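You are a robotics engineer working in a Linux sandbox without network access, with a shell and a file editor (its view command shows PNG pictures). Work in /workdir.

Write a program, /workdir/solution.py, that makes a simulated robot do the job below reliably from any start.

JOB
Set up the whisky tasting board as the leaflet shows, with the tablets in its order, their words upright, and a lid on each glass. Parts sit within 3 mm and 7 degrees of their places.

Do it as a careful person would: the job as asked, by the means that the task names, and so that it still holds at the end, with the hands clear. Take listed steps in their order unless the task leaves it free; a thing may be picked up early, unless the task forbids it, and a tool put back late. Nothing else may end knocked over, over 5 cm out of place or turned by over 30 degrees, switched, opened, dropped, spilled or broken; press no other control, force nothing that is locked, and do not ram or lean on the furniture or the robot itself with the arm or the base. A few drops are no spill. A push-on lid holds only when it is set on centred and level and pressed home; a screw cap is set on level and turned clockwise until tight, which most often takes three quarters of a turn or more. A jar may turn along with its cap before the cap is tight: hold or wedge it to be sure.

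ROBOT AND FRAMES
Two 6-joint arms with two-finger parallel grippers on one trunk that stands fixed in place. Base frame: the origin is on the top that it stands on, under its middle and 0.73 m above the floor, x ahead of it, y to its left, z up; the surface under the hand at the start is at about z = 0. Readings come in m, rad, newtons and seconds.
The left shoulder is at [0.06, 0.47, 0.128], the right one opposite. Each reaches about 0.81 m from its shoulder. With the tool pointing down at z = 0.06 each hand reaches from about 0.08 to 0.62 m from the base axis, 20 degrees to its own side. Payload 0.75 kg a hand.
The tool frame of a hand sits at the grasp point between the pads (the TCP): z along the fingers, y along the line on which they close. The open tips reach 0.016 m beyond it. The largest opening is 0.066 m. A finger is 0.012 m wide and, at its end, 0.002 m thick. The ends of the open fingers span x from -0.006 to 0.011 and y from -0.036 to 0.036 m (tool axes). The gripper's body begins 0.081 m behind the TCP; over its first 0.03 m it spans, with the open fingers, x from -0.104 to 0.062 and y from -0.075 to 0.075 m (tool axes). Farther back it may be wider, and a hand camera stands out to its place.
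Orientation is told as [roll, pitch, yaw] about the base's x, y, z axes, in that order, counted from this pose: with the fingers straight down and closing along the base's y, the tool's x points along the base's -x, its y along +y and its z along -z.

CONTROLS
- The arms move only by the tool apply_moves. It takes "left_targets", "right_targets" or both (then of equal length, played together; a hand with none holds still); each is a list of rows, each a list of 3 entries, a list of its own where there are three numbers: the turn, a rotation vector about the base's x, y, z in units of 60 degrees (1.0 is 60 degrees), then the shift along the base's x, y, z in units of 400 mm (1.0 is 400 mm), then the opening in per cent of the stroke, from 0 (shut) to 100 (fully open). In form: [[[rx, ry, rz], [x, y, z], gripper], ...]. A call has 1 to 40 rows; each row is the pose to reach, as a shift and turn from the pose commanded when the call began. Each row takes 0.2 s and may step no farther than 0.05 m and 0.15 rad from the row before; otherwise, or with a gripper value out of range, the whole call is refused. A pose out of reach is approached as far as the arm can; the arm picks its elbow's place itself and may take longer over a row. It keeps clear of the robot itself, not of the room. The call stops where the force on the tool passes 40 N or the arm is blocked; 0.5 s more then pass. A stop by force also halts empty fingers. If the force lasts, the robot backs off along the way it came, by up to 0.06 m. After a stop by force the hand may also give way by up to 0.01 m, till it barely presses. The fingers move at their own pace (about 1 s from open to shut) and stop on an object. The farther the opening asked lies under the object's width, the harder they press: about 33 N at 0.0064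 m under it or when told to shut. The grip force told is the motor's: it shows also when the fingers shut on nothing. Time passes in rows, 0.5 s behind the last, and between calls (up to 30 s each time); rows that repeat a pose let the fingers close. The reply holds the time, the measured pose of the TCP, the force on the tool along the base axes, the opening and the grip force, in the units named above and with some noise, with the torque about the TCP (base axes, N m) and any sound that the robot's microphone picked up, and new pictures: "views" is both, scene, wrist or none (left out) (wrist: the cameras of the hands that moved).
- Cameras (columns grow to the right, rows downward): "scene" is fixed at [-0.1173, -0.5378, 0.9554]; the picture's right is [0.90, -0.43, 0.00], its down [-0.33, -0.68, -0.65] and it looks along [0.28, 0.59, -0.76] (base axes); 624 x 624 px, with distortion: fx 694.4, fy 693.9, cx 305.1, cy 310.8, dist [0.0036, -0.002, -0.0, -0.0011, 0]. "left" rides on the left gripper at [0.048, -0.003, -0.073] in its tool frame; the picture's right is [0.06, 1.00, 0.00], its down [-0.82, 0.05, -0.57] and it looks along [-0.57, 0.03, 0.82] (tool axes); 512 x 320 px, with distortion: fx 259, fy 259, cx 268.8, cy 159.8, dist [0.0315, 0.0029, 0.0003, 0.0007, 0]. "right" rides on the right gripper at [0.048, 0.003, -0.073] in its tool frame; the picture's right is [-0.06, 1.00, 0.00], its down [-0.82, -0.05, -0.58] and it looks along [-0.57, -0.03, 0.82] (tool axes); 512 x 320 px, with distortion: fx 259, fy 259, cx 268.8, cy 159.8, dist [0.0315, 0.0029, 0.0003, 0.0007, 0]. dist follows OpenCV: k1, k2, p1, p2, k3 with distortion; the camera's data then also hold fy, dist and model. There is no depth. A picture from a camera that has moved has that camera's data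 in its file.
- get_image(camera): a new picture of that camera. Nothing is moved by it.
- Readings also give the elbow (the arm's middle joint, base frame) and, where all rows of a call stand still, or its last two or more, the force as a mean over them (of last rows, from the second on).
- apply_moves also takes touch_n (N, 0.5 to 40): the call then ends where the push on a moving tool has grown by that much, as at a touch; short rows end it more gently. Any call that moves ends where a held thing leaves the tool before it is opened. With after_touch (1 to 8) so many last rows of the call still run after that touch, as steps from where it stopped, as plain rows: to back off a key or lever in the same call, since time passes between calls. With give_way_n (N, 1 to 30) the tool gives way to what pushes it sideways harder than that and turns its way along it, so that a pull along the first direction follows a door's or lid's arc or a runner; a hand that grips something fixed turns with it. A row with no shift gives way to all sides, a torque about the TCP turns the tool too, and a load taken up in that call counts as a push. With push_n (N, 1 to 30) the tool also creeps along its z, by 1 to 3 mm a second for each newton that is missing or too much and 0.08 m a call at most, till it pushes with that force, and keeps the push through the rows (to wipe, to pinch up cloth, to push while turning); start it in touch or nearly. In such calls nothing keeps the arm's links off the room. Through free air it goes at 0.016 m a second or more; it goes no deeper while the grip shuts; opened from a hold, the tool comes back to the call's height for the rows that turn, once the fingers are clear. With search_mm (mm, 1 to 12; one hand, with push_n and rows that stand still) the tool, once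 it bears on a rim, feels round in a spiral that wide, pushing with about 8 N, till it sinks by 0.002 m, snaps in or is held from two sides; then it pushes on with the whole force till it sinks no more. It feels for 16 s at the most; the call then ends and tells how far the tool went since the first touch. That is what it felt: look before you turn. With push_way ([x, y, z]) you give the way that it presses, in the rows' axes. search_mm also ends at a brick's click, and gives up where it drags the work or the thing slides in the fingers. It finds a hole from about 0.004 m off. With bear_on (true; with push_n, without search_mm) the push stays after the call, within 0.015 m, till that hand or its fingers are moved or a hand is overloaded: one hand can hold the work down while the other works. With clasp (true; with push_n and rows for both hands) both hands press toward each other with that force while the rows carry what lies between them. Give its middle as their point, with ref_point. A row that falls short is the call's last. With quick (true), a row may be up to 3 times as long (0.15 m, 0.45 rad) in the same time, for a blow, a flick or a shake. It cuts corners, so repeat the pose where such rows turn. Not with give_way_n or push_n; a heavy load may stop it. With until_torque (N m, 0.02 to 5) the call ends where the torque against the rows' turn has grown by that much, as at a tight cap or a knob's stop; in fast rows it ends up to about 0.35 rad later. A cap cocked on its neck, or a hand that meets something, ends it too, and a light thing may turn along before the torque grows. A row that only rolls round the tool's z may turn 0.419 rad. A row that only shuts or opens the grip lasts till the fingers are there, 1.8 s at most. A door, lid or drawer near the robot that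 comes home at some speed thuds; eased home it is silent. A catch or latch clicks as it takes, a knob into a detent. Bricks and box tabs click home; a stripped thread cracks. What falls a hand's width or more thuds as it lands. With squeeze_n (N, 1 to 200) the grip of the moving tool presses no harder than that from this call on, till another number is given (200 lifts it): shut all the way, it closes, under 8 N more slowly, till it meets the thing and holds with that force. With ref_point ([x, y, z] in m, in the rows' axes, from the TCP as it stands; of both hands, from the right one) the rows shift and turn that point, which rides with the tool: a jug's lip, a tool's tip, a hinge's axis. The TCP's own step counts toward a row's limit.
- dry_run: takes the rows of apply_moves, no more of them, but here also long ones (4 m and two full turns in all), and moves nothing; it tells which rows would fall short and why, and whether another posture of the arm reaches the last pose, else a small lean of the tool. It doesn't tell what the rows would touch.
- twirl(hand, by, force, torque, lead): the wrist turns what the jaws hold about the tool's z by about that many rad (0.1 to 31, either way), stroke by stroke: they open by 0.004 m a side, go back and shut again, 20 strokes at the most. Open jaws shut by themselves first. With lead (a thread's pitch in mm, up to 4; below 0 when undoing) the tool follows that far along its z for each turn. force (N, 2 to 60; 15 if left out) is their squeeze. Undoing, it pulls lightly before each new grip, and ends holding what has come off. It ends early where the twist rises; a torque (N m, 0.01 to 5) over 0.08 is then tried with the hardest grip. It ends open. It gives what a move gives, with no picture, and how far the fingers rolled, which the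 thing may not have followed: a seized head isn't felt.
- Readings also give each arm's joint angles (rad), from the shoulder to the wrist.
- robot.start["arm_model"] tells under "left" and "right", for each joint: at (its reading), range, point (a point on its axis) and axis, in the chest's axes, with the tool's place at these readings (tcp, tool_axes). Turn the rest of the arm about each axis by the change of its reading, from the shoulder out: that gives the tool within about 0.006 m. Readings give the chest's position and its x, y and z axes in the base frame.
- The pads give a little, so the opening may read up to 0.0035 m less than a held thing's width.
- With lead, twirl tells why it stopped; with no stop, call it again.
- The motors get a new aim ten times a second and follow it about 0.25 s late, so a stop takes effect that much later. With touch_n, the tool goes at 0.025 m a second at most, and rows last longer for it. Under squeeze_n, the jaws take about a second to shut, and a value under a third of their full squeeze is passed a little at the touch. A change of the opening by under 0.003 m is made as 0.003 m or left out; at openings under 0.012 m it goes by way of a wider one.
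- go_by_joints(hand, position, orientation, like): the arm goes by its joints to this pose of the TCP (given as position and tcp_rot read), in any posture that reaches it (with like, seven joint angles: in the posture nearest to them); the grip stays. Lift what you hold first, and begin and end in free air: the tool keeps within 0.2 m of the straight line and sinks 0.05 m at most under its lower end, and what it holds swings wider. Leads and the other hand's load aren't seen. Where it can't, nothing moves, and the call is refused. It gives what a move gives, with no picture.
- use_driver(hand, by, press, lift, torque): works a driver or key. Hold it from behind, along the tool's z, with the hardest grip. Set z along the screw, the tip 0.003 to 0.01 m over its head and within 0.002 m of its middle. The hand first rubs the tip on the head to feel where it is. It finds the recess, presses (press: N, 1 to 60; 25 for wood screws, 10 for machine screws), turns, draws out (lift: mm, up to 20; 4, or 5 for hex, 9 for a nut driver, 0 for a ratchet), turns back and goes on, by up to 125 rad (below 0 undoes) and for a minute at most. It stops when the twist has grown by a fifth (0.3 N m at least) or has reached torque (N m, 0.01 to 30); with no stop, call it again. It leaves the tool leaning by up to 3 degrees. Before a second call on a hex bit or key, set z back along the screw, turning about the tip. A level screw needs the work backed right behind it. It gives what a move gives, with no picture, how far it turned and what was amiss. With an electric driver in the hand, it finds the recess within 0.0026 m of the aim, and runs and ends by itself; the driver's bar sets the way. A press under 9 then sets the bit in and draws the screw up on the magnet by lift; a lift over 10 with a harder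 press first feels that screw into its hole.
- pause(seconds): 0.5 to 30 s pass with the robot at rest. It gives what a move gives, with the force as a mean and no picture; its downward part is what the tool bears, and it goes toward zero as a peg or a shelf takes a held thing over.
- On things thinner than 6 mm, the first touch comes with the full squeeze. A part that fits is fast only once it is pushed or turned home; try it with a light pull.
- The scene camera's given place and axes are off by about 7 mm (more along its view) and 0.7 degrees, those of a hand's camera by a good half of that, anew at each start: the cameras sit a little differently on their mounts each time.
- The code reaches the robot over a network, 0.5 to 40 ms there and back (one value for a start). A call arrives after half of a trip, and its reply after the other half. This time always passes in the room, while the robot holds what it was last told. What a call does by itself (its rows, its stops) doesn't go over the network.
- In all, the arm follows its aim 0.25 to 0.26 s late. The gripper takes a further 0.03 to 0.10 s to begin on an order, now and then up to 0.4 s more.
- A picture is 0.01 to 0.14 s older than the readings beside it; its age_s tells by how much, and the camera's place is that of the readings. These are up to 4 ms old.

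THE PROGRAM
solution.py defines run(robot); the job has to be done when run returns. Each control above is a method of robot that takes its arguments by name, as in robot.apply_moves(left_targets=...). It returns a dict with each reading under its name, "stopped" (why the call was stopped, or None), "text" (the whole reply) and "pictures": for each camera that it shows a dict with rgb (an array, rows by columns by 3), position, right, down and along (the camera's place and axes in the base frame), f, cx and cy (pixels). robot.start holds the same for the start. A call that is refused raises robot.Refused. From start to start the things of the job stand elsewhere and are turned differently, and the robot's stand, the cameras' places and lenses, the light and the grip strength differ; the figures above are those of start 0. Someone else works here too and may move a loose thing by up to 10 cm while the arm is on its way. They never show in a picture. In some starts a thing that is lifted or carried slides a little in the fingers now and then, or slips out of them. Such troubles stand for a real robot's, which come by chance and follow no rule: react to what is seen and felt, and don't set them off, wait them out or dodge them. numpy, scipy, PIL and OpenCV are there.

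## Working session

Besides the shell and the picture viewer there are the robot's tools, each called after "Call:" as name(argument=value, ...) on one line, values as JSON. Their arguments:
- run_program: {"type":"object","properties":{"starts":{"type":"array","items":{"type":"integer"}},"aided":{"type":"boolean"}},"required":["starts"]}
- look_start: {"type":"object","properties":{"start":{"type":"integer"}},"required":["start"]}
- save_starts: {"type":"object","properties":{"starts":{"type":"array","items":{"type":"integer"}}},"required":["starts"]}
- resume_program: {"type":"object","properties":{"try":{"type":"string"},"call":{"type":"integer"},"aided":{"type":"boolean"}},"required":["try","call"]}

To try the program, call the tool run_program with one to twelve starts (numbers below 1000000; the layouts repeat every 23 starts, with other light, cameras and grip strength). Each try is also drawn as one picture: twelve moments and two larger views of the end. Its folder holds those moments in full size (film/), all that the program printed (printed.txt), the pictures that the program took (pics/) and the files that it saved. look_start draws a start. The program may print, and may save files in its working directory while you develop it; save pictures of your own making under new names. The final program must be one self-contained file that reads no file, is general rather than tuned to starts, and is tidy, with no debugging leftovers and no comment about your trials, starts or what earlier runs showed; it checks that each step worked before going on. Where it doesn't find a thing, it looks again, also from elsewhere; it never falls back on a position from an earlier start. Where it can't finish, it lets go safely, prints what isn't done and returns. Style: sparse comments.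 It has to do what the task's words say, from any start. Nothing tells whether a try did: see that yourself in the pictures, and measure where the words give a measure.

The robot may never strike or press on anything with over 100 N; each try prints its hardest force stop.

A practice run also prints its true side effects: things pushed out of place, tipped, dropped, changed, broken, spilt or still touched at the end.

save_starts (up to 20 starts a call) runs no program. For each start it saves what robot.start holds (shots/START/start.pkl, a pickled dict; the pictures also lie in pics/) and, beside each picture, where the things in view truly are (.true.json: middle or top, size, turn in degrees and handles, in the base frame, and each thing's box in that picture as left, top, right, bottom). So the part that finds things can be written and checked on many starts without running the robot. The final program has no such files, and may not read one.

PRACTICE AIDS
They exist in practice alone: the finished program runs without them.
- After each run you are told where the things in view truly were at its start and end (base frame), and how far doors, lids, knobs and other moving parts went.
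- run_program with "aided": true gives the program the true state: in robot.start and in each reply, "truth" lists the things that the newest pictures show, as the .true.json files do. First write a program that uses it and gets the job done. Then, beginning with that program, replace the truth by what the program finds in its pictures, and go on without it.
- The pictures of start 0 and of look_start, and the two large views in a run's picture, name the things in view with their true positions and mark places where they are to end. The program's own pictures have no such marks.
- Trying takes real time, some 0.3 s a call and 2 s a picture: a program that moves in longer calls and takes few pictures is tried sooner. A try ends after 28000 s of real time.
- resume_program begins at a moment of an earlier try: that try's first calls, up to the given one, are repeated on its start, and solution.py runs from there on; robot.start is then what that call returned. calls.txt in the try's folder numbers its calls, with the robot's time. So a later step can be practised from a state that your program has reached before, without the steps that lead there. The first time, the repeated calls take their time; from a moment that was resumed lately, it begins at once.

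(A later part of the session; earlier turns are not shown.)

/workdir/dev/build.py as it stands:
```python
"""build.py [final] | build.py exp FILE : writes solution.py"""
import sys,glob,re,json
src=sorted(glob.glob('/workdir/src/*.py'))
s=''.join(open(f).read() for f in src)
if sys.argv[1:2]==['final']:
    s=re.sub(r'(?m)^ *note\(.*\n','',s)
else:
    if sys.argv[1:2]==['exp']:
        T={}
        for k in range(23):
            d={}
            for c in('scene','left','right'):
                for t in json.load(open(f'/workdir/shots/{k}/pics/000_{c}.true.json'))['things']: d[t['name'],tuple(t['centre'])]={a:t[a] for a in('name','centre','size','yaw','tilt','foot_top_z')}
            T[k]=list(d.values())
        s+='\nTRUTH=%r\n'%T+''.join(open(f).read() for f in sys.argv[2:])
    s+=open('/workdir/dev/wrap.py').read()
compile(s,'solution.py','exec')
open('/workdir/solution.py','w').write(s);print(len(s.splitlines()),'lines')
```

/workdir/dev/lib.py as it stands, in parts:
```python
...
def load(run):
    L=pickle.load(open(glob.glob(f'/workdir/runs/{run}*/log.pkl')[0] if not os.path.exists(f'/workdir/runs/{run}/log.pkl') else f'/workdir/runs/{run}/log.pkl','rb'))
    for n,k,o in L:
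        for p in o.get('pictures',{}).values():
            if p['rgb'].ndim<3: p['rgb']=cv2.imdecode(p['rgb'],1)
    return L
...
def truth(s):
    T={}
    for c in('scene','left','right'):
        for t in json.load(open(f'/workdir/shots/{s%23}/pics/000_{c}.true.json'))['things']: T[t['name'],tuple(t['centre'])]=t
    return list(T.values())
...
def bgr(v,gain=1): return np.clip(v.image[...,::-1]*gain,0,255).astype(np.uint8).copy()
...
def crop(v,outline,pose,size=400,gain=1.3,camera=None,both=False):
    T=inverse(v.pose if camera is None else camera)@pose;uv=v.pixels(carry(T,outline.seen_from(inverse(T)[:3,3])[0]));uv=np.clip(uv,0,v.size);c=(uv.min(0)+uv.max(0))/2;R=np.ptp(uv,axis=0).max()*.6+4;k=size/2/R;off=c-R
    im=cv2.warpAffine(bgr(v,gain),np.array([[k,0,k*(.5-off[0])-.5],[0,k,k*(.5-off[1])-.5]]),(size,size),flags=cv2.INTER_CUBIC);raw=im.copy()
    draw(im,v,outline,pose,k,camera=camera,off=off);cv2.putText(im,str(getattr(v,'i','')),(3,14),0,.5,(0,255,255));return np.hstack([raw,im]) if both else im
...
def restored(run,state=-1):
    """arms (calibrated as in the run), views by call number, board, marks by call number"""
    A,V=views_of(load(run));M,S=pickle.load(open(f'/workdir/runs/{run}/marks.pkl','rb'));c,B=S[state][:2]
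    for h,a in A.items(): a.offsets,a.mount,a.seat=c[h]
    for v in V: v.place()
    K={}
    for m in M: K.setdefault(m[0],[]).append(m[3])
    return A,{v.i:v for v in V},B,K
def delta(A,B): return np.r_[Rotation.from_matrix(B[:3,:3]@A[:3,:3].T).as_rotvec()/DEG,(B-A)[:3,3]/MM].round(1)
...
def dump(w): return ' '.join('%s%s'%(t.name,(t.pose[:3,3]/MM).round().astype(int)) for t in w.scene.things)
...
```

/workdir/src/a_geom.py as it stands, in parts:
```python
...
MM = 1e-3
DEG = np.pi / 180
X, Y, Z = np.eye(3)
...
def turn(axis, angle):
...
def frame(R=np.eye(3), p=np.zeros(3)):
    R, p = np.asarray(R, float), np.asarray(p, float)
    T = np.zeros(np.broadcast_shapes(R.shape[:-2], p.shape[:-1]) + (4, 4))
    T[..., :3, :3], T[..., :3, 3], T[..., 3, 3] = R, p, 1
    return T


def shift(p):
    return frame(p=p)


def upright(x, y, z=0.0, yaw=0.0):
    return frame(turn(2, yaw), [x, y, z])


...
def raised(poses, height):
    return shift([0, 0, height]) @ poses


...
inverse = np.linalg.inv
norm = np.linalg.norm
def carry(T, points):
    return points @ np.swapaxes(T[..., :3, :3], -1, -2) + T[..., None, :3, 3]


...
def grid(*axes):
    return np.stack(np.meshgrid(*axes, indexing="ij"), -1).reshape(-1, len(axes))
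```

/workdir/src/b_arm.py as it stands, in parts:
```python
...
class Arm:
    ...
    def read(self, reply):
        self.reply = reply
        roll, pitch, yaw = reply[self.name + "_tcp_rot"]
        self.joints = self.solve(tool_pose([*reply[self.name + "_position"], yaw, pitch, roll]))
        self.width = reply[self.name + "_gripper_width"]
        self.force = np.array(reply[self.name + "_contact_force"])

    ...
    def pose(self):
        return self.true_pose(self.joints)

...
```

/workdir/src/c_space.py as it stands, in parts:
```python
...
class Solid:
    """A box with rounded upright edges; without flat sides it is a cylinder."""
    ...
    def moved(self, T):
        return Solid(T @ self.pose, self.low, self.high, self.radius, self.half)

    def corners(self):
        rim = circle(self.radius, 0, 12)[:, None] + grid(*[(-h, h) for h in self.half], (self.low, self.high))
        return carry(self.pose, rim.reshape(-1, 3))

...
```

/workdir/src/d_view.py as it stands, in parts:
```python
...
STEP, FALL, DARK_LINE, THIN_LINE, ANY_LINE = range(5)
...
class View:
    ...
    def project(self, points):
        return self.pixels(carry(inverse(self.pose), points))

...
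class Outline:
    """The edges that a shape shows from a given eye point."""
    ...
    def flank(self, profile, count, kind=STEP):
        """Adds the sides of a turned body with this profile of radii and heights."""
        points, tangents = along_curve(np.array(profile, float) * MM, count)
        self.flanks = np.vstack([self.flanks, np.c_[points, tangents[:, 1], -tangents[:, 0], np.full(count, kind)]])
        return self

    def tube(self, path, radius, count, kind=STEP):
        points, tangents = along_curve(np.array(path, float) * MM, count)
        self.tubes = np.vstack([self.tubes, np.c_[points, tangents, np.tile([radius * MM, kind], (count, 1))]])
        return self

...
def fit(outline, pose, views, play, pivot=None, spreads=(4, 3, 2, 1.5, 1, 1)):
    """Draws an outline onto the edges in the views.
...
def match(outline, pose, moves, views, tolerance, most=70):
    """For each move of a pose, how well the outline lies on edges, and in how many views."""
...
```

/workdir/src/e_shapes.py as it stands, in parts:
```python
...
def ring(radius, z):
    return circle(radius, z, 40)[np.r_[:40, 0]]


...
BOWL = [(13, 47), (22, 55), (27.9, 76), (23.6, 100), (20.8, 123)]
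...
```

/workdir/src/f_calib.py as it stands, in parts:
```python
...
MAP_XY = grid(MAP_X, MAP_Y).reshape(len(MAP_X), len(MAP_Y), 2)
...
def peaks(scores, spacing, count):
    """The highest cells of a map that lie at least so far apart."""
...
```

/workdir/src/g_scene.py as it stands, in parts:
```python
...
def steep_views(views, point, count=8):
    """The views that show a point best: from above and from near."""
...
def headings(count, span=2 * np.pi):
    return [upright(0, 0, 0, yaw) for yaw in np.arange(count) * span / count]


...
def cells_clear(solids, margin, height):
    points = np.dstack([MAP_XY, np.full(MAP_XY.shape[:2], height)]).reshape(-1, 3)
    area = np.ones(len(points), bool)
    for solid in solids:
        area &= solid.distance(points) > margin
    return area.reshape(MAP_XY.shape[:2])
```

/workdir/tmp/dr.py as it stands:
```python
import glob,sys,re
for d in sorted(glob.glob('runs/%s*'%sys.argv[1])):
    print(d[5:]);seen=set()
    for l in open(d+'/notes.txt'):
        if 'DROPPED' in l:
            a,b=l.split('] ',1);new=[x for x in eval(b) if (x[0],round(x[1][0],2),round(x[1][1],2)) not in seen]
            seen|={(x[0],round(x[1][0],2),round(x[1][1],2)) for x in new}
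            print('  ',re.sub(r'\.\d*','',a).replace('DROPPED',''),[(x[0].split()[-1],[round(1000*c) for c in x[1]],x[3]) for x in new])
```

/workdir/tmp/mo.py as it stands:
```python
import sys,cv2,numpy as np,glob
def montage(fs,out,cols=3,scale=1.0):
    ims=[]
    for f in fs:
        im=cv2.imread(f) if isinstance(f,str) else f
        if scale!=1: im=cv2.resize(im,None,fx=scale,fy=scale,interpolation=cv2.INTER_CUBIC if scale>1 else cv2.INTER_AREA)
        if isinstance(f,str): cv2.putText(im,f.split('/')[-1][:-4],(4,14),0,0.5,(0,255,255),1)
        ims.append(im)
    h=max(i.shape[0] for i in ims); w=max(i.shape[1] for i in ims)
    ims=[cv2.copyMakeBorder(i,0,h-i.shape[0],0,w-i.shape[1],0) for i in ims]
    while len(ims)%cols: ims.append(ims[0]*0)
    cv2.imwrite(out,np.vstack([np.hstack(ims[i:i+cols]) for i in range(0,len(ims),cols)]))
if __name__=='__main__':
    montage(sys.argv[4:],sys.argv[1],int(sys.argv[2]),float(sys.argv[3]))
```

```bash
cd /workdir; python3 dev/build.py; python3 tmp/dr.py 020; for k in 0 2 5 6 7 8 10 12; do echo "== $k"; grep -E "MOVE glass|TROUBLE|PLACED glass|DROPPED" runs/020_start$k/notes.txt | awk '{ if ($2=="MOVE") print $1,"M",$4,$5,$7,$8,$NF; else if ($2=="TROUBLE") print $1,"T",$3,$4,$5,$6,$7,$8; else print $1,$2 }' | uniq -f1 | tr '\n' ';' | cut -c1-1100; echo; done
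```

```text
2023 lines
020_start0
   212  glass at [335 377  29 [('glass', [359, 138, 64], 64)]
   392  glass at [ 413 -144   19 [('glass', [294, -115, 28], 88)]
020_start10
   206  glass at [454 415  24 [('glass', [431, 222, 90], 22)]
   279  glass at [198 311   28 [('glass', [425, 204, 86], 14)]
020_start12
   203  glass at [350 477  27 []
   269  glass at [496 482  20 [('glass', [420, 504, 28], 88)]
   398  glass at [421 475  25 [('glass', [447, 469, 28], 88)]
020_start2
   209  glass at [452 459  26 [('glass', [310, 112, 30], 99)]
   304  glass at [ 351 -117   22 [('glass', [421, 430, 27], 89), ('glass', [317, -81, 67], 19)]
   425  glass at [462 397  26  [('glass', [529, 410, 28], 88)]
020_start5
   200  glass at [298 127  24 [('glass', [442, 38, 35], 95)]
   273  glass at [ 429 -126   20 []
   369  glass at [278  93  19 [('glass', [490, 455, 27], 89)]
020_start6
   198  glass at [409 440    26 [('glass', [465, 306, 62], 44)]
   365  glass at [ 384 -146   22 [('glass', [273, -211, 31], 85)]
020_start7
   206  glass at [482 442  23 [('glass', [429, 570, 28], 88)]
   276  glass at [361 -17  24 [('glass', [214, 57, 28], 88)]
   468  glass at [356 453  28 [('glass', [447, 346, 33], 83)]
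020_start8
   201  glass at [313 479  31 []
   339  glass at [397 524  28 []
   433  glass at [514 -38  13 [('glass', [229, -90, 28], 88)]
== 0
193 M left 0.02 -0.00 0.01 True;212 DROPPED;212 T carrying was stopped: injected drop row;324 M left 0.08 0.00 -0.66 True;378 PLACED;378 M right 2.03 -0.00 -0.80 False;392 DROPPED;392 T carrying was stopped: injected drop row;502 M right 9.57 19.29 20.32 False;537 M left 5.62 38.40 -50.48 False;567 M left 0.04 0.00 0.80 True;625 T the glass is not where it;734 T no way was found to bring;1324 M left 11.96 -8.65 -10.24 False;1328 T the fingers don't get round the;1344 M left 15.91 -17.23 -20.09 False;1351 T the glass is not in the;

== 2
195 M left 0.19 0.00 -0.04 True;209 DROPPED;209 T carrying was stopped: injected drop row;227 M left 0.25 0.00 0.13 True;259 PLACED;259 M left 7.71 -10.00 -10.04 False;291 M right 1.89 0.00 -0.18 False;304 DROPPED;304 T carrying was stopped: injected drop row;325 M left 2.18 -20.00 -19.91 True;381 PLACED;381 M left 4.38 -40.00 49.66 False;409 M left 0.06 -0.00 -0.06 True;425 DROPPED;425 T carrying was stopped: injected drop row;442 M left 7.91 -9.66 -10.19 False;546 M left 4.45 -40.00 50.61 False;576 M left 0.10 0.00 -0.12 True;616 PLACED;

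== 5
186 M left 0.02 0.00 0.04 True;200 DROPPED;200 T carrying was stopped: injected drop row;218 M left 1.52 20.00 20.09 True;256 PLACED;256 M right 2.15 0.00 -0.15 False;273 DROPPED;273 T carrying was stopped: injected drop row;290 M left 0.24 -0.00 0.13 True;324 PLACED;324 M right 5.38 40.00 -48.74 False;336 T there is no room to set;355 M left 0.04 0.00 -0.10 True;369 DROPPED;369 T carrying was stopped: injected drop row;432 M left 7.15 0.00 -0.09 False;462 M left 4.43 -40.00 48.50 False;488 M left 0.09 -0.00 0.14 True;520 PLACED;

== 6
183 M left 0.02 -0.00 -0.03 True;198 DROPPED;198 T carrying was stopped: injected drop row;309 M left 0.38 10.00 10.36 True;348 PLACED;348 M right 2.06 0.00 -0.66 False;365 DROPPED;365 T carrying was stopped: injected drop row;474 T no way was found to bring;

== 7
190 M left 0.01 0.00 -0.19 True;206 DROPPED;206 T carrying was stopped: injected drop row;223 M left 0.09 -0.00 -0.06 True;263 PLACED;263 M left 0.65 -10.00 -10.11 True;276 DROPPED;276 T carrying was stopped: injected drop row;292 M left 6.84 0.00 -0.03 False;320 M left 4.17 -40.00 46.69 False;351 M left 0.13 0.00 2.03 True;389 PLACED;389 M left 7.14 -0.00 0.08 False;424 M left 4.34 -40.00 48.41 False;453 M left 0.08 0.00 0.20 True;468 DROPPED;468 T carrying was stopped: injected drop row;485 T no way was found to bring;

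== 8
187 M left 0.01 -0.00 0.03 True;201 DROPPED;201 T carrying was stopped: injected drop row;283 M left 0.09 0.00 -0.46 True;321 PLACED;321 M left 0.08 -0.00 0.03 True;339 DROPPED;339 T carrying was stopped: injected drop row;356 M left 0.12 0.00 -0.01 True;394 PLACED;394 M right 3.48 -30.00 -29.98 False;397 T the glass is not where it;413 M right 4.00 30.00 30.11 False;433 DROPPED;433 T carrying was stopped: injected drop row;450 M right 4.50 -40.00 48.53 False;476 M left 0.09 0.00 0.51 True;556 PLACED;

== 10
192 M left 0.02 0.00 -0.01 True;206 DROPPED;206 T carrying was stopped: injected drop row;225 M left 0.09 0.00 0.14 True;264 PLACED;264 M left 0.43 10.00 10.07 True;279 DROPPED;279 T carrying was stopped: injected drop row;296 M right 2.56 -10.00 -10.33 False;327 M left 0.20 0.00 -0.03 True;364 PLACED;364 T no way was found to bring;

== 12
189 M left 0.01 0.00 0.08 True;203 DROPPED;203 T carrying was stopped: injected drop row;219 M left 0.08 -0.00 0.05 True;256 PLACED;256 M left 0.07 0.00 -0.22 True;269 DROPPED;269 T carrying was stopped: injected drop row;287 M right 2.25 -10.00 -10.22 False;316 M left 0.15 -0.00 -0.02 True;358 PLACED;358 M left 4.35 -40.00 48.65 False;384 M left 0.08 -0.00 0.04 True;398 DROPPED;398 T carrying was stopped: injected drop row;415 M left 6.92 -0.00 0.20 False;444 M left 4.79 -40.00 49.93 False;469 M left 0.09 0.00 -0.07 True;507 PLACED;
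```

```bash
cd /workdir && cat dev/show.py | head -30; cat > tmp/lv.py <<'E'
exec(open('/workdir/dev/lib.py').read())
cases=[('020_start0',213,230,(359,138,64)),('020_start0',626,640,(459,185,28)),('020_start6',199,215,(465,306,62)),('020_start6',366,385,(273,-211,31)),('020_start7',469,486,(447,346,33)),('020_start10',365,380,(492,144,27))]
ims=[]
for run,a,b,p in cases:
    A,V,B,K=restored(run,0);p=np.array(p)*MM
    W=steep_views([v for i,v in V.items() if a<=i<=b],p,3)
    for v in (W*3)[:3]:
        uv=v.project(p[None])[0];d=norm(v.pose[:3,3]-p);R=259*.11/d;k=200/R;off=uv-R
        ims.append(cv2.warpAffine(bgr(v,1.2),np.array([[k,0,-k*off[0]],[0,k,-k*off[1]]]),(400,400),flags=cv2.INTER_CUBIC))
ims=[cv2.resize(i,(300,300),interpolation=cv2.INTER_AREA) for i in ims]
cv2.imwrite('tmp/a.png',np.vstack([np.hstack(ims[i:i+6]) for i in range(0,len(ims),6)]))
E
python3 tmp/lv.py
```

```text
"""show.py RUN [-s scale] [-c cols] [-z x0,y0,x1,y1] [-r] calls... : pictures with the fitted outlines"""
import sys,pickle,cv2,numpy as np,argparse
sys.path.insert(0,'/workdir/tmp');from mo import montage
p=argparse.ArgumentParser();p.add_argument('run');p.add_argument('calls',type=int,nargs='+');p.add_argument('-s',type=float,default=1.2);p.add_argument('-c',type=int,default=3);p.add_argument('-z');p.add_argument('-r',action='store_true');p.add_argument('-g',type=float,default=1.25)
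a=p.parse_args();L=pickle.load(open(f'/workdir/runs/{a.run}/log.pkl','rb'));M=pickle.load(open(f'/workdir/runs/{a.run}/marks.pkl','rb'))[0];ims=[]
z=list(map(int,a.z.split(','))) if a.z else [0,0,512,320]
for c in a.calls:
    for h,pic in L[c][2].get('pictures',{}).items():
        im=np.clip(cv2.imdecode(pic['rgb'],1)[...,::-1]*a.g,0,255).astype(np.uint8)[z[1]:z[3],z[0]:z[2]];im=cv2.resize(im,None,fx=a.s,fy=a.s,interpolation=cv2.INTER_CUBIC)
        for k,(i,n,uv,_) in enumerate([m for m in M if m[0]==c and m[1]==h and not a.r]):
            for u in uv: cv2.circle(im,tuple((((u-z[:2]+.5)*a.s-.5)*16).astype(int)),16,[(255,0,255),(255,255,0),(0,255,0),(0,0,255)][k%4],-1,cv2.LINE_AA,4)
        cv2.putText(im,str(c),(3,14),0,.5,(0,255,255));ims.append(im)
montage(ims,'/workdir/tmp/a.png',a.c)
```

View /workdir/tmp/a.png

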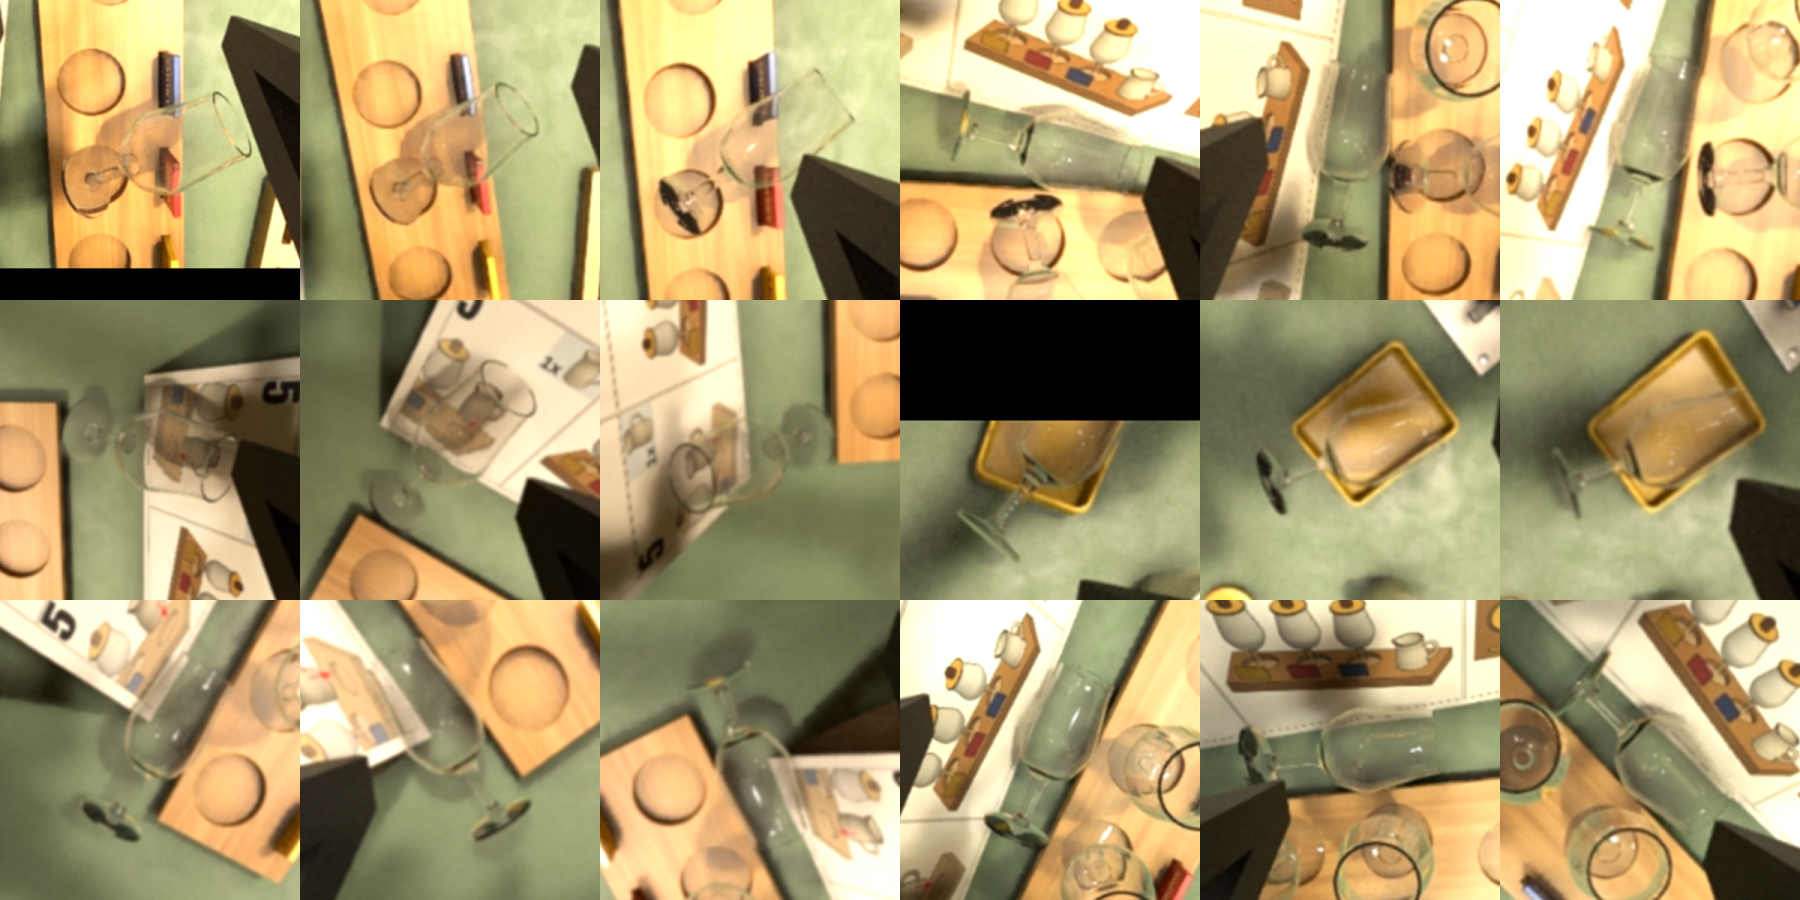

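```bash
cd /workdir && cat > tmp/fd.py <<'E'
# dataset of dropped things: views after the drop and the true pose
exec(open('/workdir/dev/lib.py').read())
import re
def drops(prefix,name):
    out=[]
    for d in sorted(glob.glob(f'/workdir/runs/{prefix}*')):
        run=d.split('/')[-1];N=open(d+'/notes.txt').read().splitlines();seen=set();got=[]
        for j,l in enumerate(N):
            if 'DROPPED' in l:
                a,b=l.split('] ',1);new=[x for x in eval(b) if (x[0],round(x[1][0],2),round(x[1][1],2)) not in seen]
                seen|={(x[0],round(x[1][0],2),round(x[1][1],2)) for x in new}
                new=[x for x in new if x[0].endswith(name) and name in a]
                if new:
                    n=int(l.split()[0]);st=[m for m in N[j:] if ' STATE ' in m]
                    if st: got.append((n,int(st[0].split()[0]),new[-1],st[0]))
        if got:
            A,V,B,K=restored(run,0);k=int(run.split('start')[1]);b=[t for t in truth(k) if t['name']=='tasting board'][0]
            C=B@inverse(upright(*b['centre'][:2],0,b['yaw']*DEG));C=shift(B[:3,3]-np.r_[b['centre'][:2],0]*1)
            for n,m,x,st in got:
                W=[v for i,v in V.items() if n<i<=m]
                out.append(dict(run=run,n=n,views=W,centre=carry(C,np.array([x[1]]))[0],tilt=x[3]*DEG,yaw=x[2],board=B,state=st,foot=None))
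    return out
def tilted(kind,centre,tilt,heading): return shift(centre)@frame(turn(2,heading)@turn(1,tilt))@shift(-Z*kind.height/2)
E
cat > tmp/f1.py <<'E'
exec(open('/workdir/tmp/fd.py').read())
D=drops('020','glass');ims=[]
O=Outline().flank(BOWL,20).tube([(0,0,10),(0,0,36)],2.2,8).tube(ring(26,1),0,30).tube(ring(20.55,125.4),0,30)
for d in D:
    W=steep_views(d['views'],d['centre'],7);best=(0,None)
    if W:
        mv=shift(grid(*[np.arange(-8,9,2)*MM]*2,[-3*MM,0,3*MM]))
        for h in np.arange(0,360,4)*DEG:
            T=tilted(Glass,d['centre'],d['tilt'],h);t,s=match(O,T,mv,W,2);sc=t/(s+.5)
            if sc.max()>best[0]: best=(sc.max(),mv[sc.argmax()]@T,h)
        f=fit(O,best[1],W,(3,3,3,3,3,3),shift(d['centre']),(3,2,1.5,1,1));d['pose']=f.pose
        print(d['run'],d['n'],len(d['views']),len(W),round(d['tilt']/DEG),'yaw',d['yaw'],'head',round(best[2]/DEG),round(best[0],2),round(f.support,2),delta(tilted(Glass,d['centre'],d['tilt'],best[2])@shift(Z*.0625),f.pose@shift(Z*.0625)))
        ims.append(crop(W[0],O,f.pose,300,1.1))
    else: print(d['run'],d['n'],'unseen')
    for v in d['views']: v.maps={};v.o=None;v.arm.robot=None;v.arm.reply=None
montage(ims,'/workdir/tmp/a.png',6)
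pickle.dump(D,open('/workdir/tmp/glassdrops.pkl','wb'))
E
time python3 tmp/f1.py; ls -la tmp/glassdrops.pkl
```

```text
020_start0 212 7 7 64 yaw 100.0 head 224 0.44 0.8 [ 0.3  0.6  1.3 -0.4 -0.1  1.7]
020_start0 392 7 5 88 yaw 144.0 head 240 0.39 0.76 [-0.9  0.4  0.3  3.8 -0.9 -0.5]
020_start10 206 8 4 22 yaw -139.0 head 104 0.25 0.41 [ 0.5 -0.2 -0.  -6.9  5.  -0.4]
020_start10 279 7 6 14 yaw -92.0 head 196 0.25 0.42 [ 0.7  0.6  0.1 -8.4 -5.2 -3.8]
020_start12 269 7 6 88 yaw 62.0 head 156 0.36 0.67 [-0.3 -0.7 -0.3  1.1 -0.9  0. ]
020_start12 398 7 6 88 yaw 0.0 head 88 0.32 0.69 [ 0.4 -0.1  1.5  0.   0.8 -0.2]
020_start2 209 7 5 99 yaw 98.0 head 188 0.39 0.76 [-0.  -0.2  0.4 -1.7  0.5 -0.5]
020_start2 304 8 7 19 yaw 117.0 head 0 0.29 0.47 [ 0.7 -1.7 -0.2  2.3 -8.3 -2.3]
020_start2 425 7 6 88 yaw -43.0 head 44 0.39 0.79 [ 0.8 -0.9 -0.6  1.4 -0.4  1.2]
020_start5 200 7 5 95 yaw 27.0 head 280 0.39 0.72 [-0.7 -0.1  0.4 -1.1 -2.  -0.2]
020_start5 369 7 6 89 yaw 170.0 head 84 0.33 0.49 [ 2.1 -0.2 -1.1  8.4 -1.7  0. ]
020_start6 198 7 5 44 yaw 66.0 head 344 0.36 0.7 [-0.4 -0.6  0.2  0.   0.4  1.3]
020_start6 365 7 5 85 yaw 155.0 head 252 0.41 0.76 [-2.6  0.7 -1.1  1.5 -2.2  1.6]
020_start7 206 7 6 88 yaw -109.0 head 160 0.38 0.66 [-0.3 -0.8 -0.3  0.4  0.2  1.8]
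020_start7 276 7 7 88 yaw -93.0 head 176 0.31 0.73 [-0.1 -0.3 -1.4 -0.9  0.4  0.6]
020_start7 468 7 7 83 yaw -175.0 head 268 0.39 0.68 [ 0.9  0.2  1.6 -0.5  0.6  1.3]
020_start8 433 7 5 88 yaw -91.0 head 176 0.25 0.57 [-0.1 -2.1  1.1 -4.3  1.6  2.7]
-rw-r--r-- 1 agent agent 257841476 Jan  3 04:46 tmp/glassdrops.pkl
real	0m23.242s
user	0m21.468s
sys	0m1.755s
```

View /workdir/tmp/a.png

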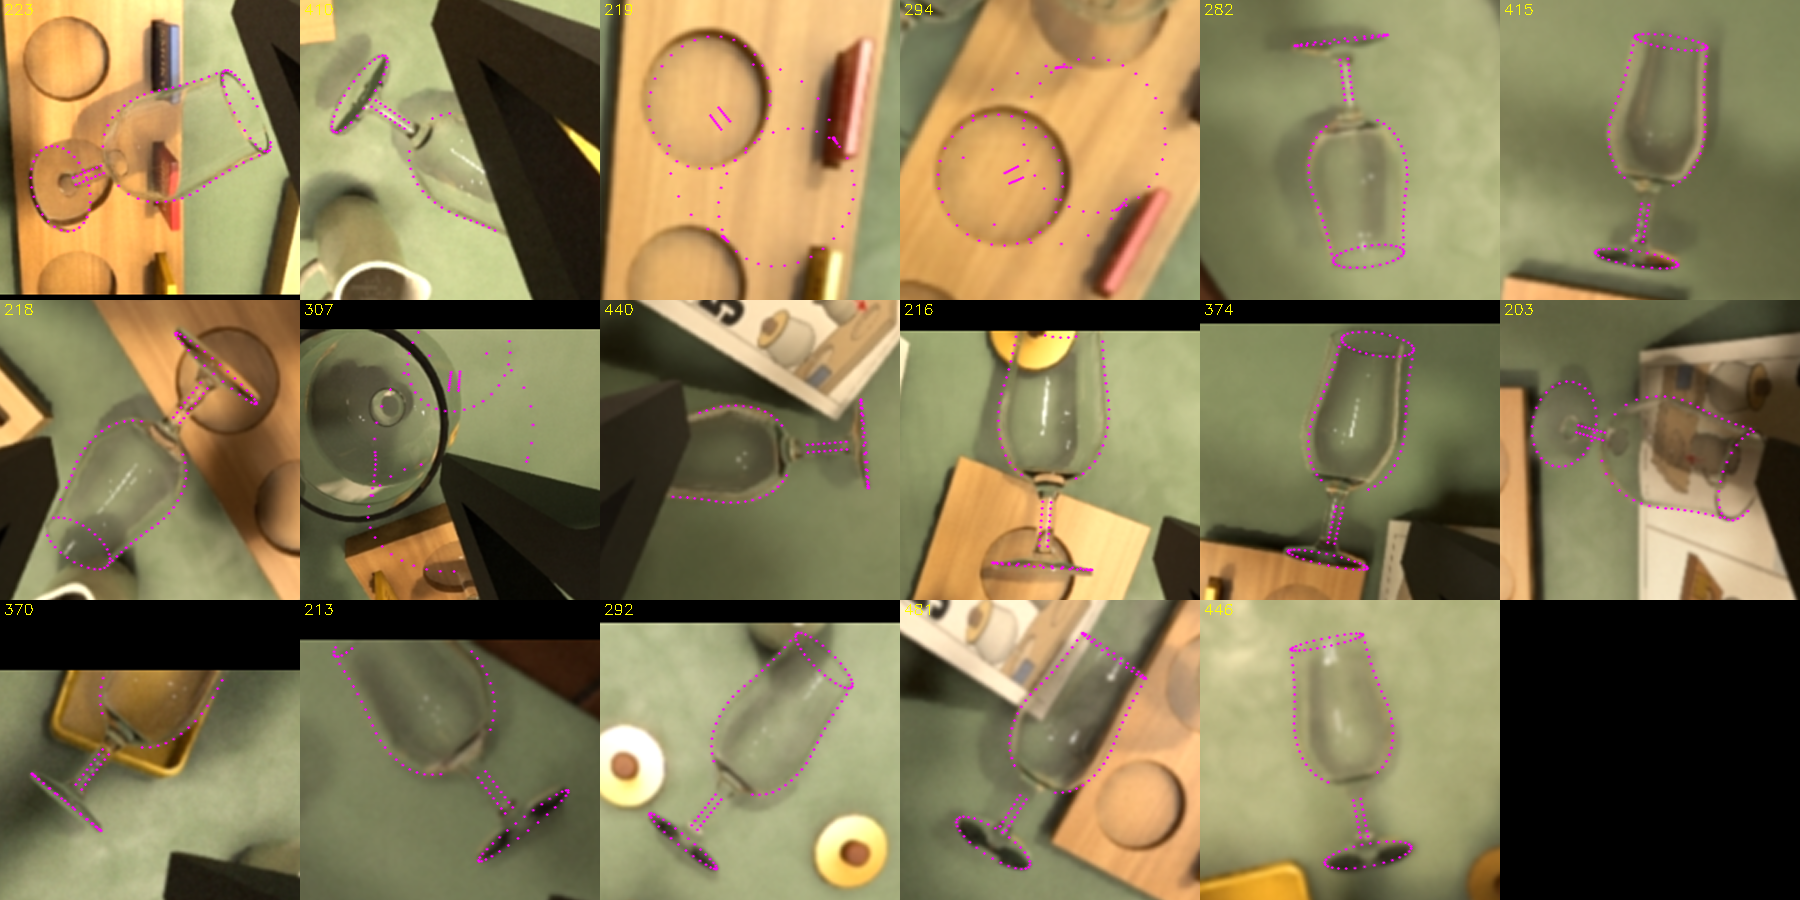

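```bash
cd /workdir && grep -n "def peaks" -A14 src/f_calib.py; cat > tmp/f2.py <<'E'
exec(open('/workdir/tmp/fd.py').read())
D=[d for i,d in enumerate(pickle.load(open('/workdir/tmp/glassdrops.pkl','rb'))) if i not in(2,3,7)]
part=int(sys.argv[1]);TOL=int(sys.argv[2]);STEPD=float(sys.argv[3])
O=Outline().flank(BOWL,20).tube([(0,0,10),(0,0,36)],2.2,8).tube(ring(26,1),0,30).tube(ring(20.55,125.4),0,30)
SOL=[Solid(np.eye(4),0,.003,.026),Solid(np.eye(4),.07,.08,.028),Solid(np.eye(4),.12,.125,.021)]
def resting(tilt):
    T=frame(turn(1,tilt))@shift(-Z*.0625);low=min(s.moved(T).corners()[:,2].min() for s in SOL);return raised(T,-low)
R=[H@resting(t*DEG) for t in(25,40,55,68,79,88.5,99) for H in headings(int(360/STEPD*np.sin(t*DEG)))]
def scan2(outline,poses,views,area,tol):
    scores,picks=np.zeros(area.shape),np.zeros(area.shape,int)
    for i,j in grid(range(0,area.shape[0],24),range(0,area.shape[1],24)):
        tile=np.s_[i:i+24:2,j:j+24:2];cells=MAP_XY[tile][area[tile]]
        if len(cells):
            middle=cells.mean(0);moves=shift(np.c_[cells-middle,np.zeros(len(cells))]);near=steep_views(views,np.r_[middle,.04],6)
            res=[match(outline,upright(*middle)@p,moves,near,tol,50) for p in poses]
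            res=np.array([t/(s+.15*len(near)+.3) for t,s in res]);scores[tile][area[tile]],picks[tile][area[tile]]=res.max(0),res.argmax(0)
    return scores,picks
for d in D[part::2]:
    t0=time.time();c=d['centre'];area=norm(MAP_XY-(c[:2]+[.04,-.03]),axis=-1)<.16;cand=[]
    onb=~cells_clear([Solid(d['board'],0,.024,0,(.17,.056))],.05,.01)
    for floor,a in((0,area),(.019,area&onb)):
        sc,pk=scan2(O,[raised(r,floor) for r in R],d['views'],a,TOL)
        for cell in peaks(sc,.012,12):
            if sc[cell]>0: cand.append((sc[cell],upright(*MAP_XY[cell],floor)@R[pk[cell]]))
    t1=time.time();out=[]
    for k,(s,T) in enumerate(sorted(cand,key=lambda x:-x[0])):
        m=carry(T,Z[None]*.0625)[0];W=steep_views(d['views'],m);f=fit(O,T,W,(5,5,6,4,4,4),shift(m),(5,4,3,2,1.5,1,1))
        t,si=match(O,f.pose,np.eye(4)[None],W,2);e=norm(carry(f.pose,Z*[[0],[.125]])-carry(d['pose'],Z*[[0],[.125]]),axis=1).max()/MM
        out.append((e<9,k,s,f.support,t[0]/(si[0]+.15*len(W)+.3),f.count,e))
    good=[o for o in out if o[0]];bad=[o for o in out if not o[0] and o[-1]>20];key=lambda o:o[3]+o[4]
    fm=lambda o:'rank %d scan %.2f sup %.2f m %.2f n %d e %.0f'%o[1:]
    print(d['run'][4:],d['n'],'%d+%ds'%(t1-t0,time.time()-t1),'| T',(fm(max(good,key=key)),'first',good[0][1]) if good else None,'| F',fm(max(bad,key=key)),flush=True)
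    for v in d['views']: v.maps={}
E
export OMP_NUM_THREADS=1; (python3 tmp/f2.py 0 3 10 > tmp/o0.txt &  python3 tmp/f2.py 1 3 10 > tmp/o1.txt; wait); cat tmp/o0.txt tmp/o1.txt
```

```text
103:def peaks(scores, spacing, count):
104-    """The highest cells of a map that lie at least so far apart."""
105-    scores, found = scores.copy(), []
106-    for _ in range(count):
107-        found.append(np.unravel_index(scores.argmax(), scores.shape))
108-        scores[norm(MAP_XY - MAP_XY[found[-1]], axis=-1) < spacing] = -np.inf
109-    return found
110-
111-
112-def is_wood(view, colours):
113-    red, blue = np.moveaxis(hues(colours), -1, 0)
114-    return (red > 0.17) & (red < 0.5) & (blue < -0.3) & (colours[..., 0] > 70)
115-
116-
117-def place_oblong(shares, half, margin, yaws):
start0 212 20+1s | T ('rank 0 scan 0.36 sup 0.80 m 0.40 n 785 e 0', 'first', 0) | F rank 2 scan 0.31 sup 0.46 m 0.28 n 681 e 120
start12 269 18+1s | T ('rank 11 scan 0.25 sup 0.65 m 0.32 n 622 e 5', 'first', 0) | F rank 16 scan 0.24 sup 0.43 m 0.28 n 647 e 271
start2 209 22+1s | T ('rank 0 scan 0.35 sup 0.73 m 0.36 n 552 e 5', 'first', 0) | F rank 5 scan 0.29 sup 0.51 m 0.26 n 479 e 146
start5 200 15+1s | T ('rank 1 scan 0.32 sup 0.71 m 0.35 n 489 e 0', 'first', 1) | F rank 14 scan 0.28 sup 0.55 m 0.30 n 104 e 177
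start6 198 18+1s | T ('rank 0 scan 0.34 sup 0.70 m 0.32 n 554 e 0', 'first', 0) | F rank 6 scan 0.28 sup 0.44 m 0.27 n 580 e 86
start7 206 15+1s | T ('rank 0 scan 0.33 sup 0.67 m 0.34 n 587 e 0', 'first', 0) | F rank 1 scan 0.28 sup 0.69 m 0.24 n 60 e 148
start7 468 19+1s | T ('rank 6 scan 0.31 sup 0.67 m 0.35 n 755 e 0', 'first', 6) | F rank 1 scan 0.32 sup 0.53 m 0.31 n 434 e 227
start0 392 10+0s | T ('rank 1 scan 0.31 sup 0.72 m 0.35 n 444 e 1', 'first', 1) | F rank 11 scan 0.28 sup 0.58 m 0.27 n 183 e 249
start12 398 17+1s | T ('rank 2 scan 0.30 sup 0.69 m 0.28 n 681 e 0', 'first', 2) | F rank 7 scan 0.27 sup 0.42 m 0.28 n 616 e 293
start2 425 15+1s | T ('rank 0 scan 0.36 sup 0.79 m 0.35 n 594 e 0', 'first', 0) | F rank 2 scan 0.29 sup 0.46 m 0.26 n 662 e 168
start5 369 18+1s | T ('rank 0 scan 0.34 sup 0.46 m 0.30 n 692 e 4', 'first', 0) | F rank 17 scan 0.27 sup 0.47 m 0.28 n 634 e 267
start6 365 11+0s | T ('rank 0 scan 0.36 sup 0.72 m 0.35 n 474 e 8', 'first', 0) | F rank 1 scan 0.36 sup 0.58 m 0.30 n 341 e 162
start7 276 19+1s | T ('rank 2 scan 0.29 sup 0.73 m 0.28 n 801 e 0', 'first', 2) | F rank 0 scan 0.32 sup 0.50 m 0.28 n 240 e 236
start8 433 12+0s | T None | F rank 9 scan 0.26 sup 0.43 m 0.25 n 387 e 168
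```

```bash
cd /workdir && sed -i 's/^    t1=time.time();out=\[\]/    pickle.dump(cand,open("tmp\/cand_%s_%d.pkl"%(d["run"],d["n"]),"wb"));t1=time.time();out=[]/' tmp/f2.py && export OMP_NUM_THREADS=1 && (python3 tmp/f2.py 0 3 12 > tmp/o0.txt &  python3 tmp/f2.py 1 3 12 > tmp/o1.txt; wait); cat tmp/o0.txt tmp/o1.txt | cut -c1-100; cat > tmp/f3.py <<'E'
exec(open('/workdir/tmp/fd.py').read())
D=[d for i,d in enumerate(pickle.load(open('/workdir/tmp/glassdrops.pkl','rb'))) if i not in(2,3,7)]
def mk(fl=STEP,n=20,stem=2.2,rim=STEP,nr=30,base=None,foot=30):
    O=Outline().flank(BOWL,n,fl).tube([(0,0,10),(0,0,36)],stem,8).tube(ring(26,1),0,foot)
    if nr: O.tube(ring(20.55,125.4),0,nr,rim)
    if base: O.tube(ring(*base[:2]),0,16,base[2])
    return O
V={'base':mk(),'norim':mk(nr=0),'anyfl':mk(fl=ANY_LINE),'anyrim':mk(rim=ANY_LINE),'stem3':mk(stem=3.2),'b44':mk(base=(8,44,STEP)),'b47':mk(base=(11,47,STEP)),'rim20':mk(nr=16,foot=24)}
for name in list(V)[int(sys.argv[1])::2]:
    O=V[name];T_,F_=[],[]
    for d in D:
        cand=sorted(pickle.load(open("tmp/cand_%s_%d.pkl"%(d["run"],d["n"]),"rb")),key=lambda x:-x[0]);fs=[0];
        def sc(T):
            m=carry(T,Z[None]*.0625)[0];W=steep_views(d['views'],m);f=fit(O,T,W,(5,5,6,4,4,4),shift(m),(5,4,3,2,1.5,1,1))
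            return f.support*f.count/(f.count+50),norm(carry(f.pose,Z*[[0],[.125]])-carry(d['pose'],Z*[[0],[.125]]),axis=1).max()/MM
        T_.append(sc(d['pose'])[0]);F_.append(max(s for s,e in(sc(T) for _,T in cand) if e>20))
    print(name,'T',np.array(T_),np.mean(T_).round(3),'\n      F',np.array(F_),np.mean(F_).round(3))
E
(python3 tmp/f3.py 0 > tmp/o0.txt &  python3 tmp/f3.py 1 > tmp/o1.txt; wait); cat tmp/o0.txt tmp/o1.txt
```

```text
start0 212 21+1s | T ('rank 0 scan 0.39 sup 0.79 m 0.40 n 785 e 0', 'first', 0) | F rank 12 scan 0.2
start12 269 15+1s | T ('rank 0 scan 0.30 sup 0.66 m 0.31 n 620 e 1', 'first', 0) | F rank 22 scan 0.
start2 209 20+1s | T ('rank 0 scan 0.36 sup 0.73 m 0.36 n 552 e 5', 'first', 0) | F rank 3 scan 0.30
start5 200 13+1s | T ('rank 1 scan 0.32 sup 0.71 m 0.35 n 490 e 1', 'first', 1) | F rank 2 scan 0.32
start6 198 16+1s | T ('rank 0 scan 0.33 sup 0.70 m 0.32 n 555 e 0', 'first', 0) | F rank 6 scan 0.28
start7 206 14+1s | T ('rank 9 scan 0.24 sup 0.69 m 0.33 n 511 e 0', 'first', 0) | F rank 1 scan 0.27
start7 468 17+1s | T ('rank 3 scan 0.32 sup 0.68 m 0.35 n 755 e 1', 'first', 3) | F rank 12 scan 0.3
start0 392 10+0s | T ('rank 0 scan 0.31 sup 0.69 m 0.35 n 444 e 3', 'first', 0) | F rank 10 scan 0.2
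start12 398 16+1s | T ('rank 2 scan 0.30 sup 0.69 m 0.28 n 681 e 0', 'first', 2) | F rank 9 scan 0.2
start2 425 13+1s | T ('rank 10 scan 0.27 sup 0.77 m 0.35 n 598 e 0', 'first', 0) | F rank 2 scan 0.3
start5 369 17+1s | T ('rank 0 scan 0.33 sup 0.46 m 0.30 n 692 e 4', 'first', 0) | F rank 16 scan 0.2
start6 365 10+0s | T ('rank 0 scan 0.37 sup 0.77 m 0.37 n 466 e 0', 'first', 0) | F rank 1 scan 0.36
start7 276 17+1s | T ('rank 3 scan 0.29 sup 0.73 m 0.28 n 801 e 0', 'first', 3) | F rank 2 scan 0.29
start8 433 11+0s | T None | F rank 5 scan 0.27 sup 0.47 m 0.25 n 388 e 168
base T [0.75 0.69 0.61 0.64 0.71 0.71 0.65 0.44 0.64 0.69 0.61 0.68 0.64 0.52] 0.642 
      F [0.45 0.45 0.39 0.4  0.45 0.42 0.43 0.44 0.41 0.52 0.45 0.41 0.49 0.41] 0.436
anyfl T [0.57 0.48 0.47 0.42 0.52 0.55 0.51 0.36 0.46 0.52 0.45 0.42 0.48 0.3 ] 0.466 
      F [0.38 0.35 0.31 0.33 0.4  0.37 0.37 0.38 0.32 0.42 0.38 0.39 0.44 0.33] 0.369
stem3 T [0.76 0.69 0.6  0.64 0.68 0.72 0.64 0.44 0.67 0.68 0.56 0.65 0.64 0.51] 0.634 
      F [0.45 0.47 0.38 0.4  0.46 0.47 0.4  0.45 0.41 0.51 0.45 0.4  0.5  0.41] 0.44
b47 T [0.75 0.62 0.63 0.65 0.68 0.62 0.62 0.46 0.61 0.69 0.6  0.69 0.63 0.52] 0.625 
      F [0.43 0.44 0.41 0.45 0.48 0.41 0.42 0.44 0.4  0.49 0.5  0.41 0.47 0.37] 0.439
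norim T [0.73 0.61 0.69 0.69 0.72 0.66 0.67 0.48 0.6  0.7  0.68 0.71 0.63 0.56] 0.653 
      F [0.47 0.4  0.45 0.41 0.5  0.44 0.47 0.5  0.41 0.5  0.53 0.4  0.51 0.36] 0.453
anyrim T [0.69 0.56 0.56 0.53 0.59 0.59 0.58 0.38 0.6  0.63 0.56 0.56 0.52 0.43] 0.556 
      F [0.38 0.4  0.36 0.37 0.41 0.36 0.43 0.4  0.34 0.48 0.44 0.37 0.44 0.34] 0.394
b44 T [0.75 0.63 0.65 0.66 0.71 0.72 0.66 0.45 0.63 0.69 0.62 0.65 0.66 0.55] 0.644 
      F [0.44 0.44 0.4  0.42 0.48 0.41 0.42 0.43 0.41 0.49 0.46 0.38 0.53 0.39] 0.436
rim20 T [0.75 0.65 0.62 0.65 0.71 0.72 0.65 0.46 0.62 0.7  0.63 0.69 0.66 0.53] 0.647 
      F [0.45 0.45 0.43 0.39 0.45 0.45 0.41 0.43 0.38 0.49 0.46 0.41 0.47 0.37] 0.431
```

```bash
cd /workdir && cat > tmp/sl2.py <<'E'
import glob,re,numpy as np
for d in sorted(glob.glob('runs/01[3-8]*')+glob.glob('runs/020*')):
    N=open(d+'/notes.txt').read().splitlines();k=0;out=[];first=False
    for l in N:
        w=l.split()
        if len(w)<3: continue
        if w[1]=='gripped': k+=1;j=0
        if w[1]=='in' and w[2]=='hand' and k:
            v=np.array(list(map(float,re.search(r'\[(.*?)\]',l).group(1).split())));j+=1;s=float(l.split('[')[0].split()[-2])
            if (np.linalg.norm(v[3:])>3.5 or np.linalg.norm(v[:3])>5) and s>.68: out.append('#%d.%d %s r%.0f z%.0f'%(k,j,w[3][:3],np.linalg.norm(v[:3]),v[5]))
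        if 'STOPPED' in l and 'left the tool' in l: out.append('#%d OUT'%k)
    print(d[5:],k,out)
E
python3 tmp/sl2.py; grep -A14 "^151 MOVE" runs/017_start82/notes.txt | cut -c1-140
```

```text
013_start18 13 []
013_start3 13 ['#6.1 gla r3 z0', '#8.2 gla r2 z1', '#13.13 lid r12 z-4']
013_start9 14 ['#2.4 red r2 z-4']
014_start48 11 ['#1.1 yel r7 z2', '#3.1 blu r1 z-6', '#7.2 gla r3 z-2']
014_start50 6 ['#4 OUT', '#6.7 gla r2 z7']
014_start51 13 ['#5 OUT', '#8.5 gla r1 z6']
014_start52 11 []
014_start53 11 []
014_start54 12 []
015_start55 13 []
015_start56 12 []
015_start57 11 ['#5.4 gla r1 z4']
015_start58 11 []
015_start59 6 []
015_start60 12 ['#3.2 blu r1 z-4', '#8.3 lid r18 z-2', '#8.4 lid r16 z3']
015_start61 10 ['#3.2 blu r1 z-6']
015_start62 8 []
015_start63 11 []
015_start64 12 ['#4.1 blu r4 z-5', '#4.3 blu r7 z7']
016_start59 0 []
017_start74 12 []
017_start82 10 ['#3.1 blu r0 z-5', '#10 OUT']
017_start84 5 ['#3.2 blu r0 z-6', '#5 OUT']
017_start85 4 ['#3.2 blu r0 z-5', '#4 OUT']
018_start82 11 ['#4.2 gla r15 z-11']
018_start84 10 []
018_start85 8 ['#5 OUT', '#6 OUT']
020_start0 10 ['#1.2 yel r0 z-5', '#2.2 red r1 z-5']
020_start10 8 []
020_start12 13 ['#9.1 gla r1 z-1']
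020_start2 13 ['#6.1 gla r7 z9', '#11.2 gla r5 z-3', '#12.1 gla r3 z-2']
020_start5 12 ['#10.1 gla r2 z-4', '#11.1 gla r2 z1']
020_start6 6 []
020_start7 12 ['#9.1 gla r2 z0']
020_start8 10 ['#4.2 gla r6 z-21', '#10.4 gla r4 z1']
151 MOVE blue tablet left 1.28 pitch 10.00 9.93 from [216.62 337.11   5.02] to [337.71 161.15   9.  ] True
152 arrived 2.43
153 refit blue tablet [0.94, 0.91] 64 [-0.  -0.2 -0.   0.6  0.3 -1.2] 
155   step 4.00 [ 0.1 -0.3 -0.   1.4  1.4  8.9] [0.1 0.4 3. ] 0.00
156   step 4.00 [-0.1 -0.3 -0.1  1.   0.9  4.9] [1.2 1.2 2.1] 0.00
157   step 4.00 [-0.1 -0.3 -0.1  0.5 -0.4  0.7] [0.8 0.3 3. ] 0.00
158 refit blue tablet [0.96, 0.94] 55 [-0.   0.2  0.4  0.2  0.5  0.6] 
158 in tool [ 0.2  0.5 -0.5  0.7  0.8 -0.3]
159 gripped 43.10 17.50 [-0.1 -0.5  0.2  0.8 -0.9  0.2]
161   slid? 0.51 67 0.89 67 [ 1.4 -3.2  0.4  0.8  0.2 -3.3]
161 in hand blue tablet 1.00 67 [ 0.1  0.1 -0.2  0.  -1.  -5.3] 43.10 
162 arrived 5.72
163   slid? 0.88 67 0.88 67 [-0.3 -0.2 -0.1 -0.1 -0.   0.5]
163 in hand blue tablet 1.00 67 [-0.1  0.2  0.1  0.  -0.2 -0.4] 43.10 
163 board [0.97, 0.97] 132 [-0.  -0.   0.2  0.  -0.1  0.3] 
```

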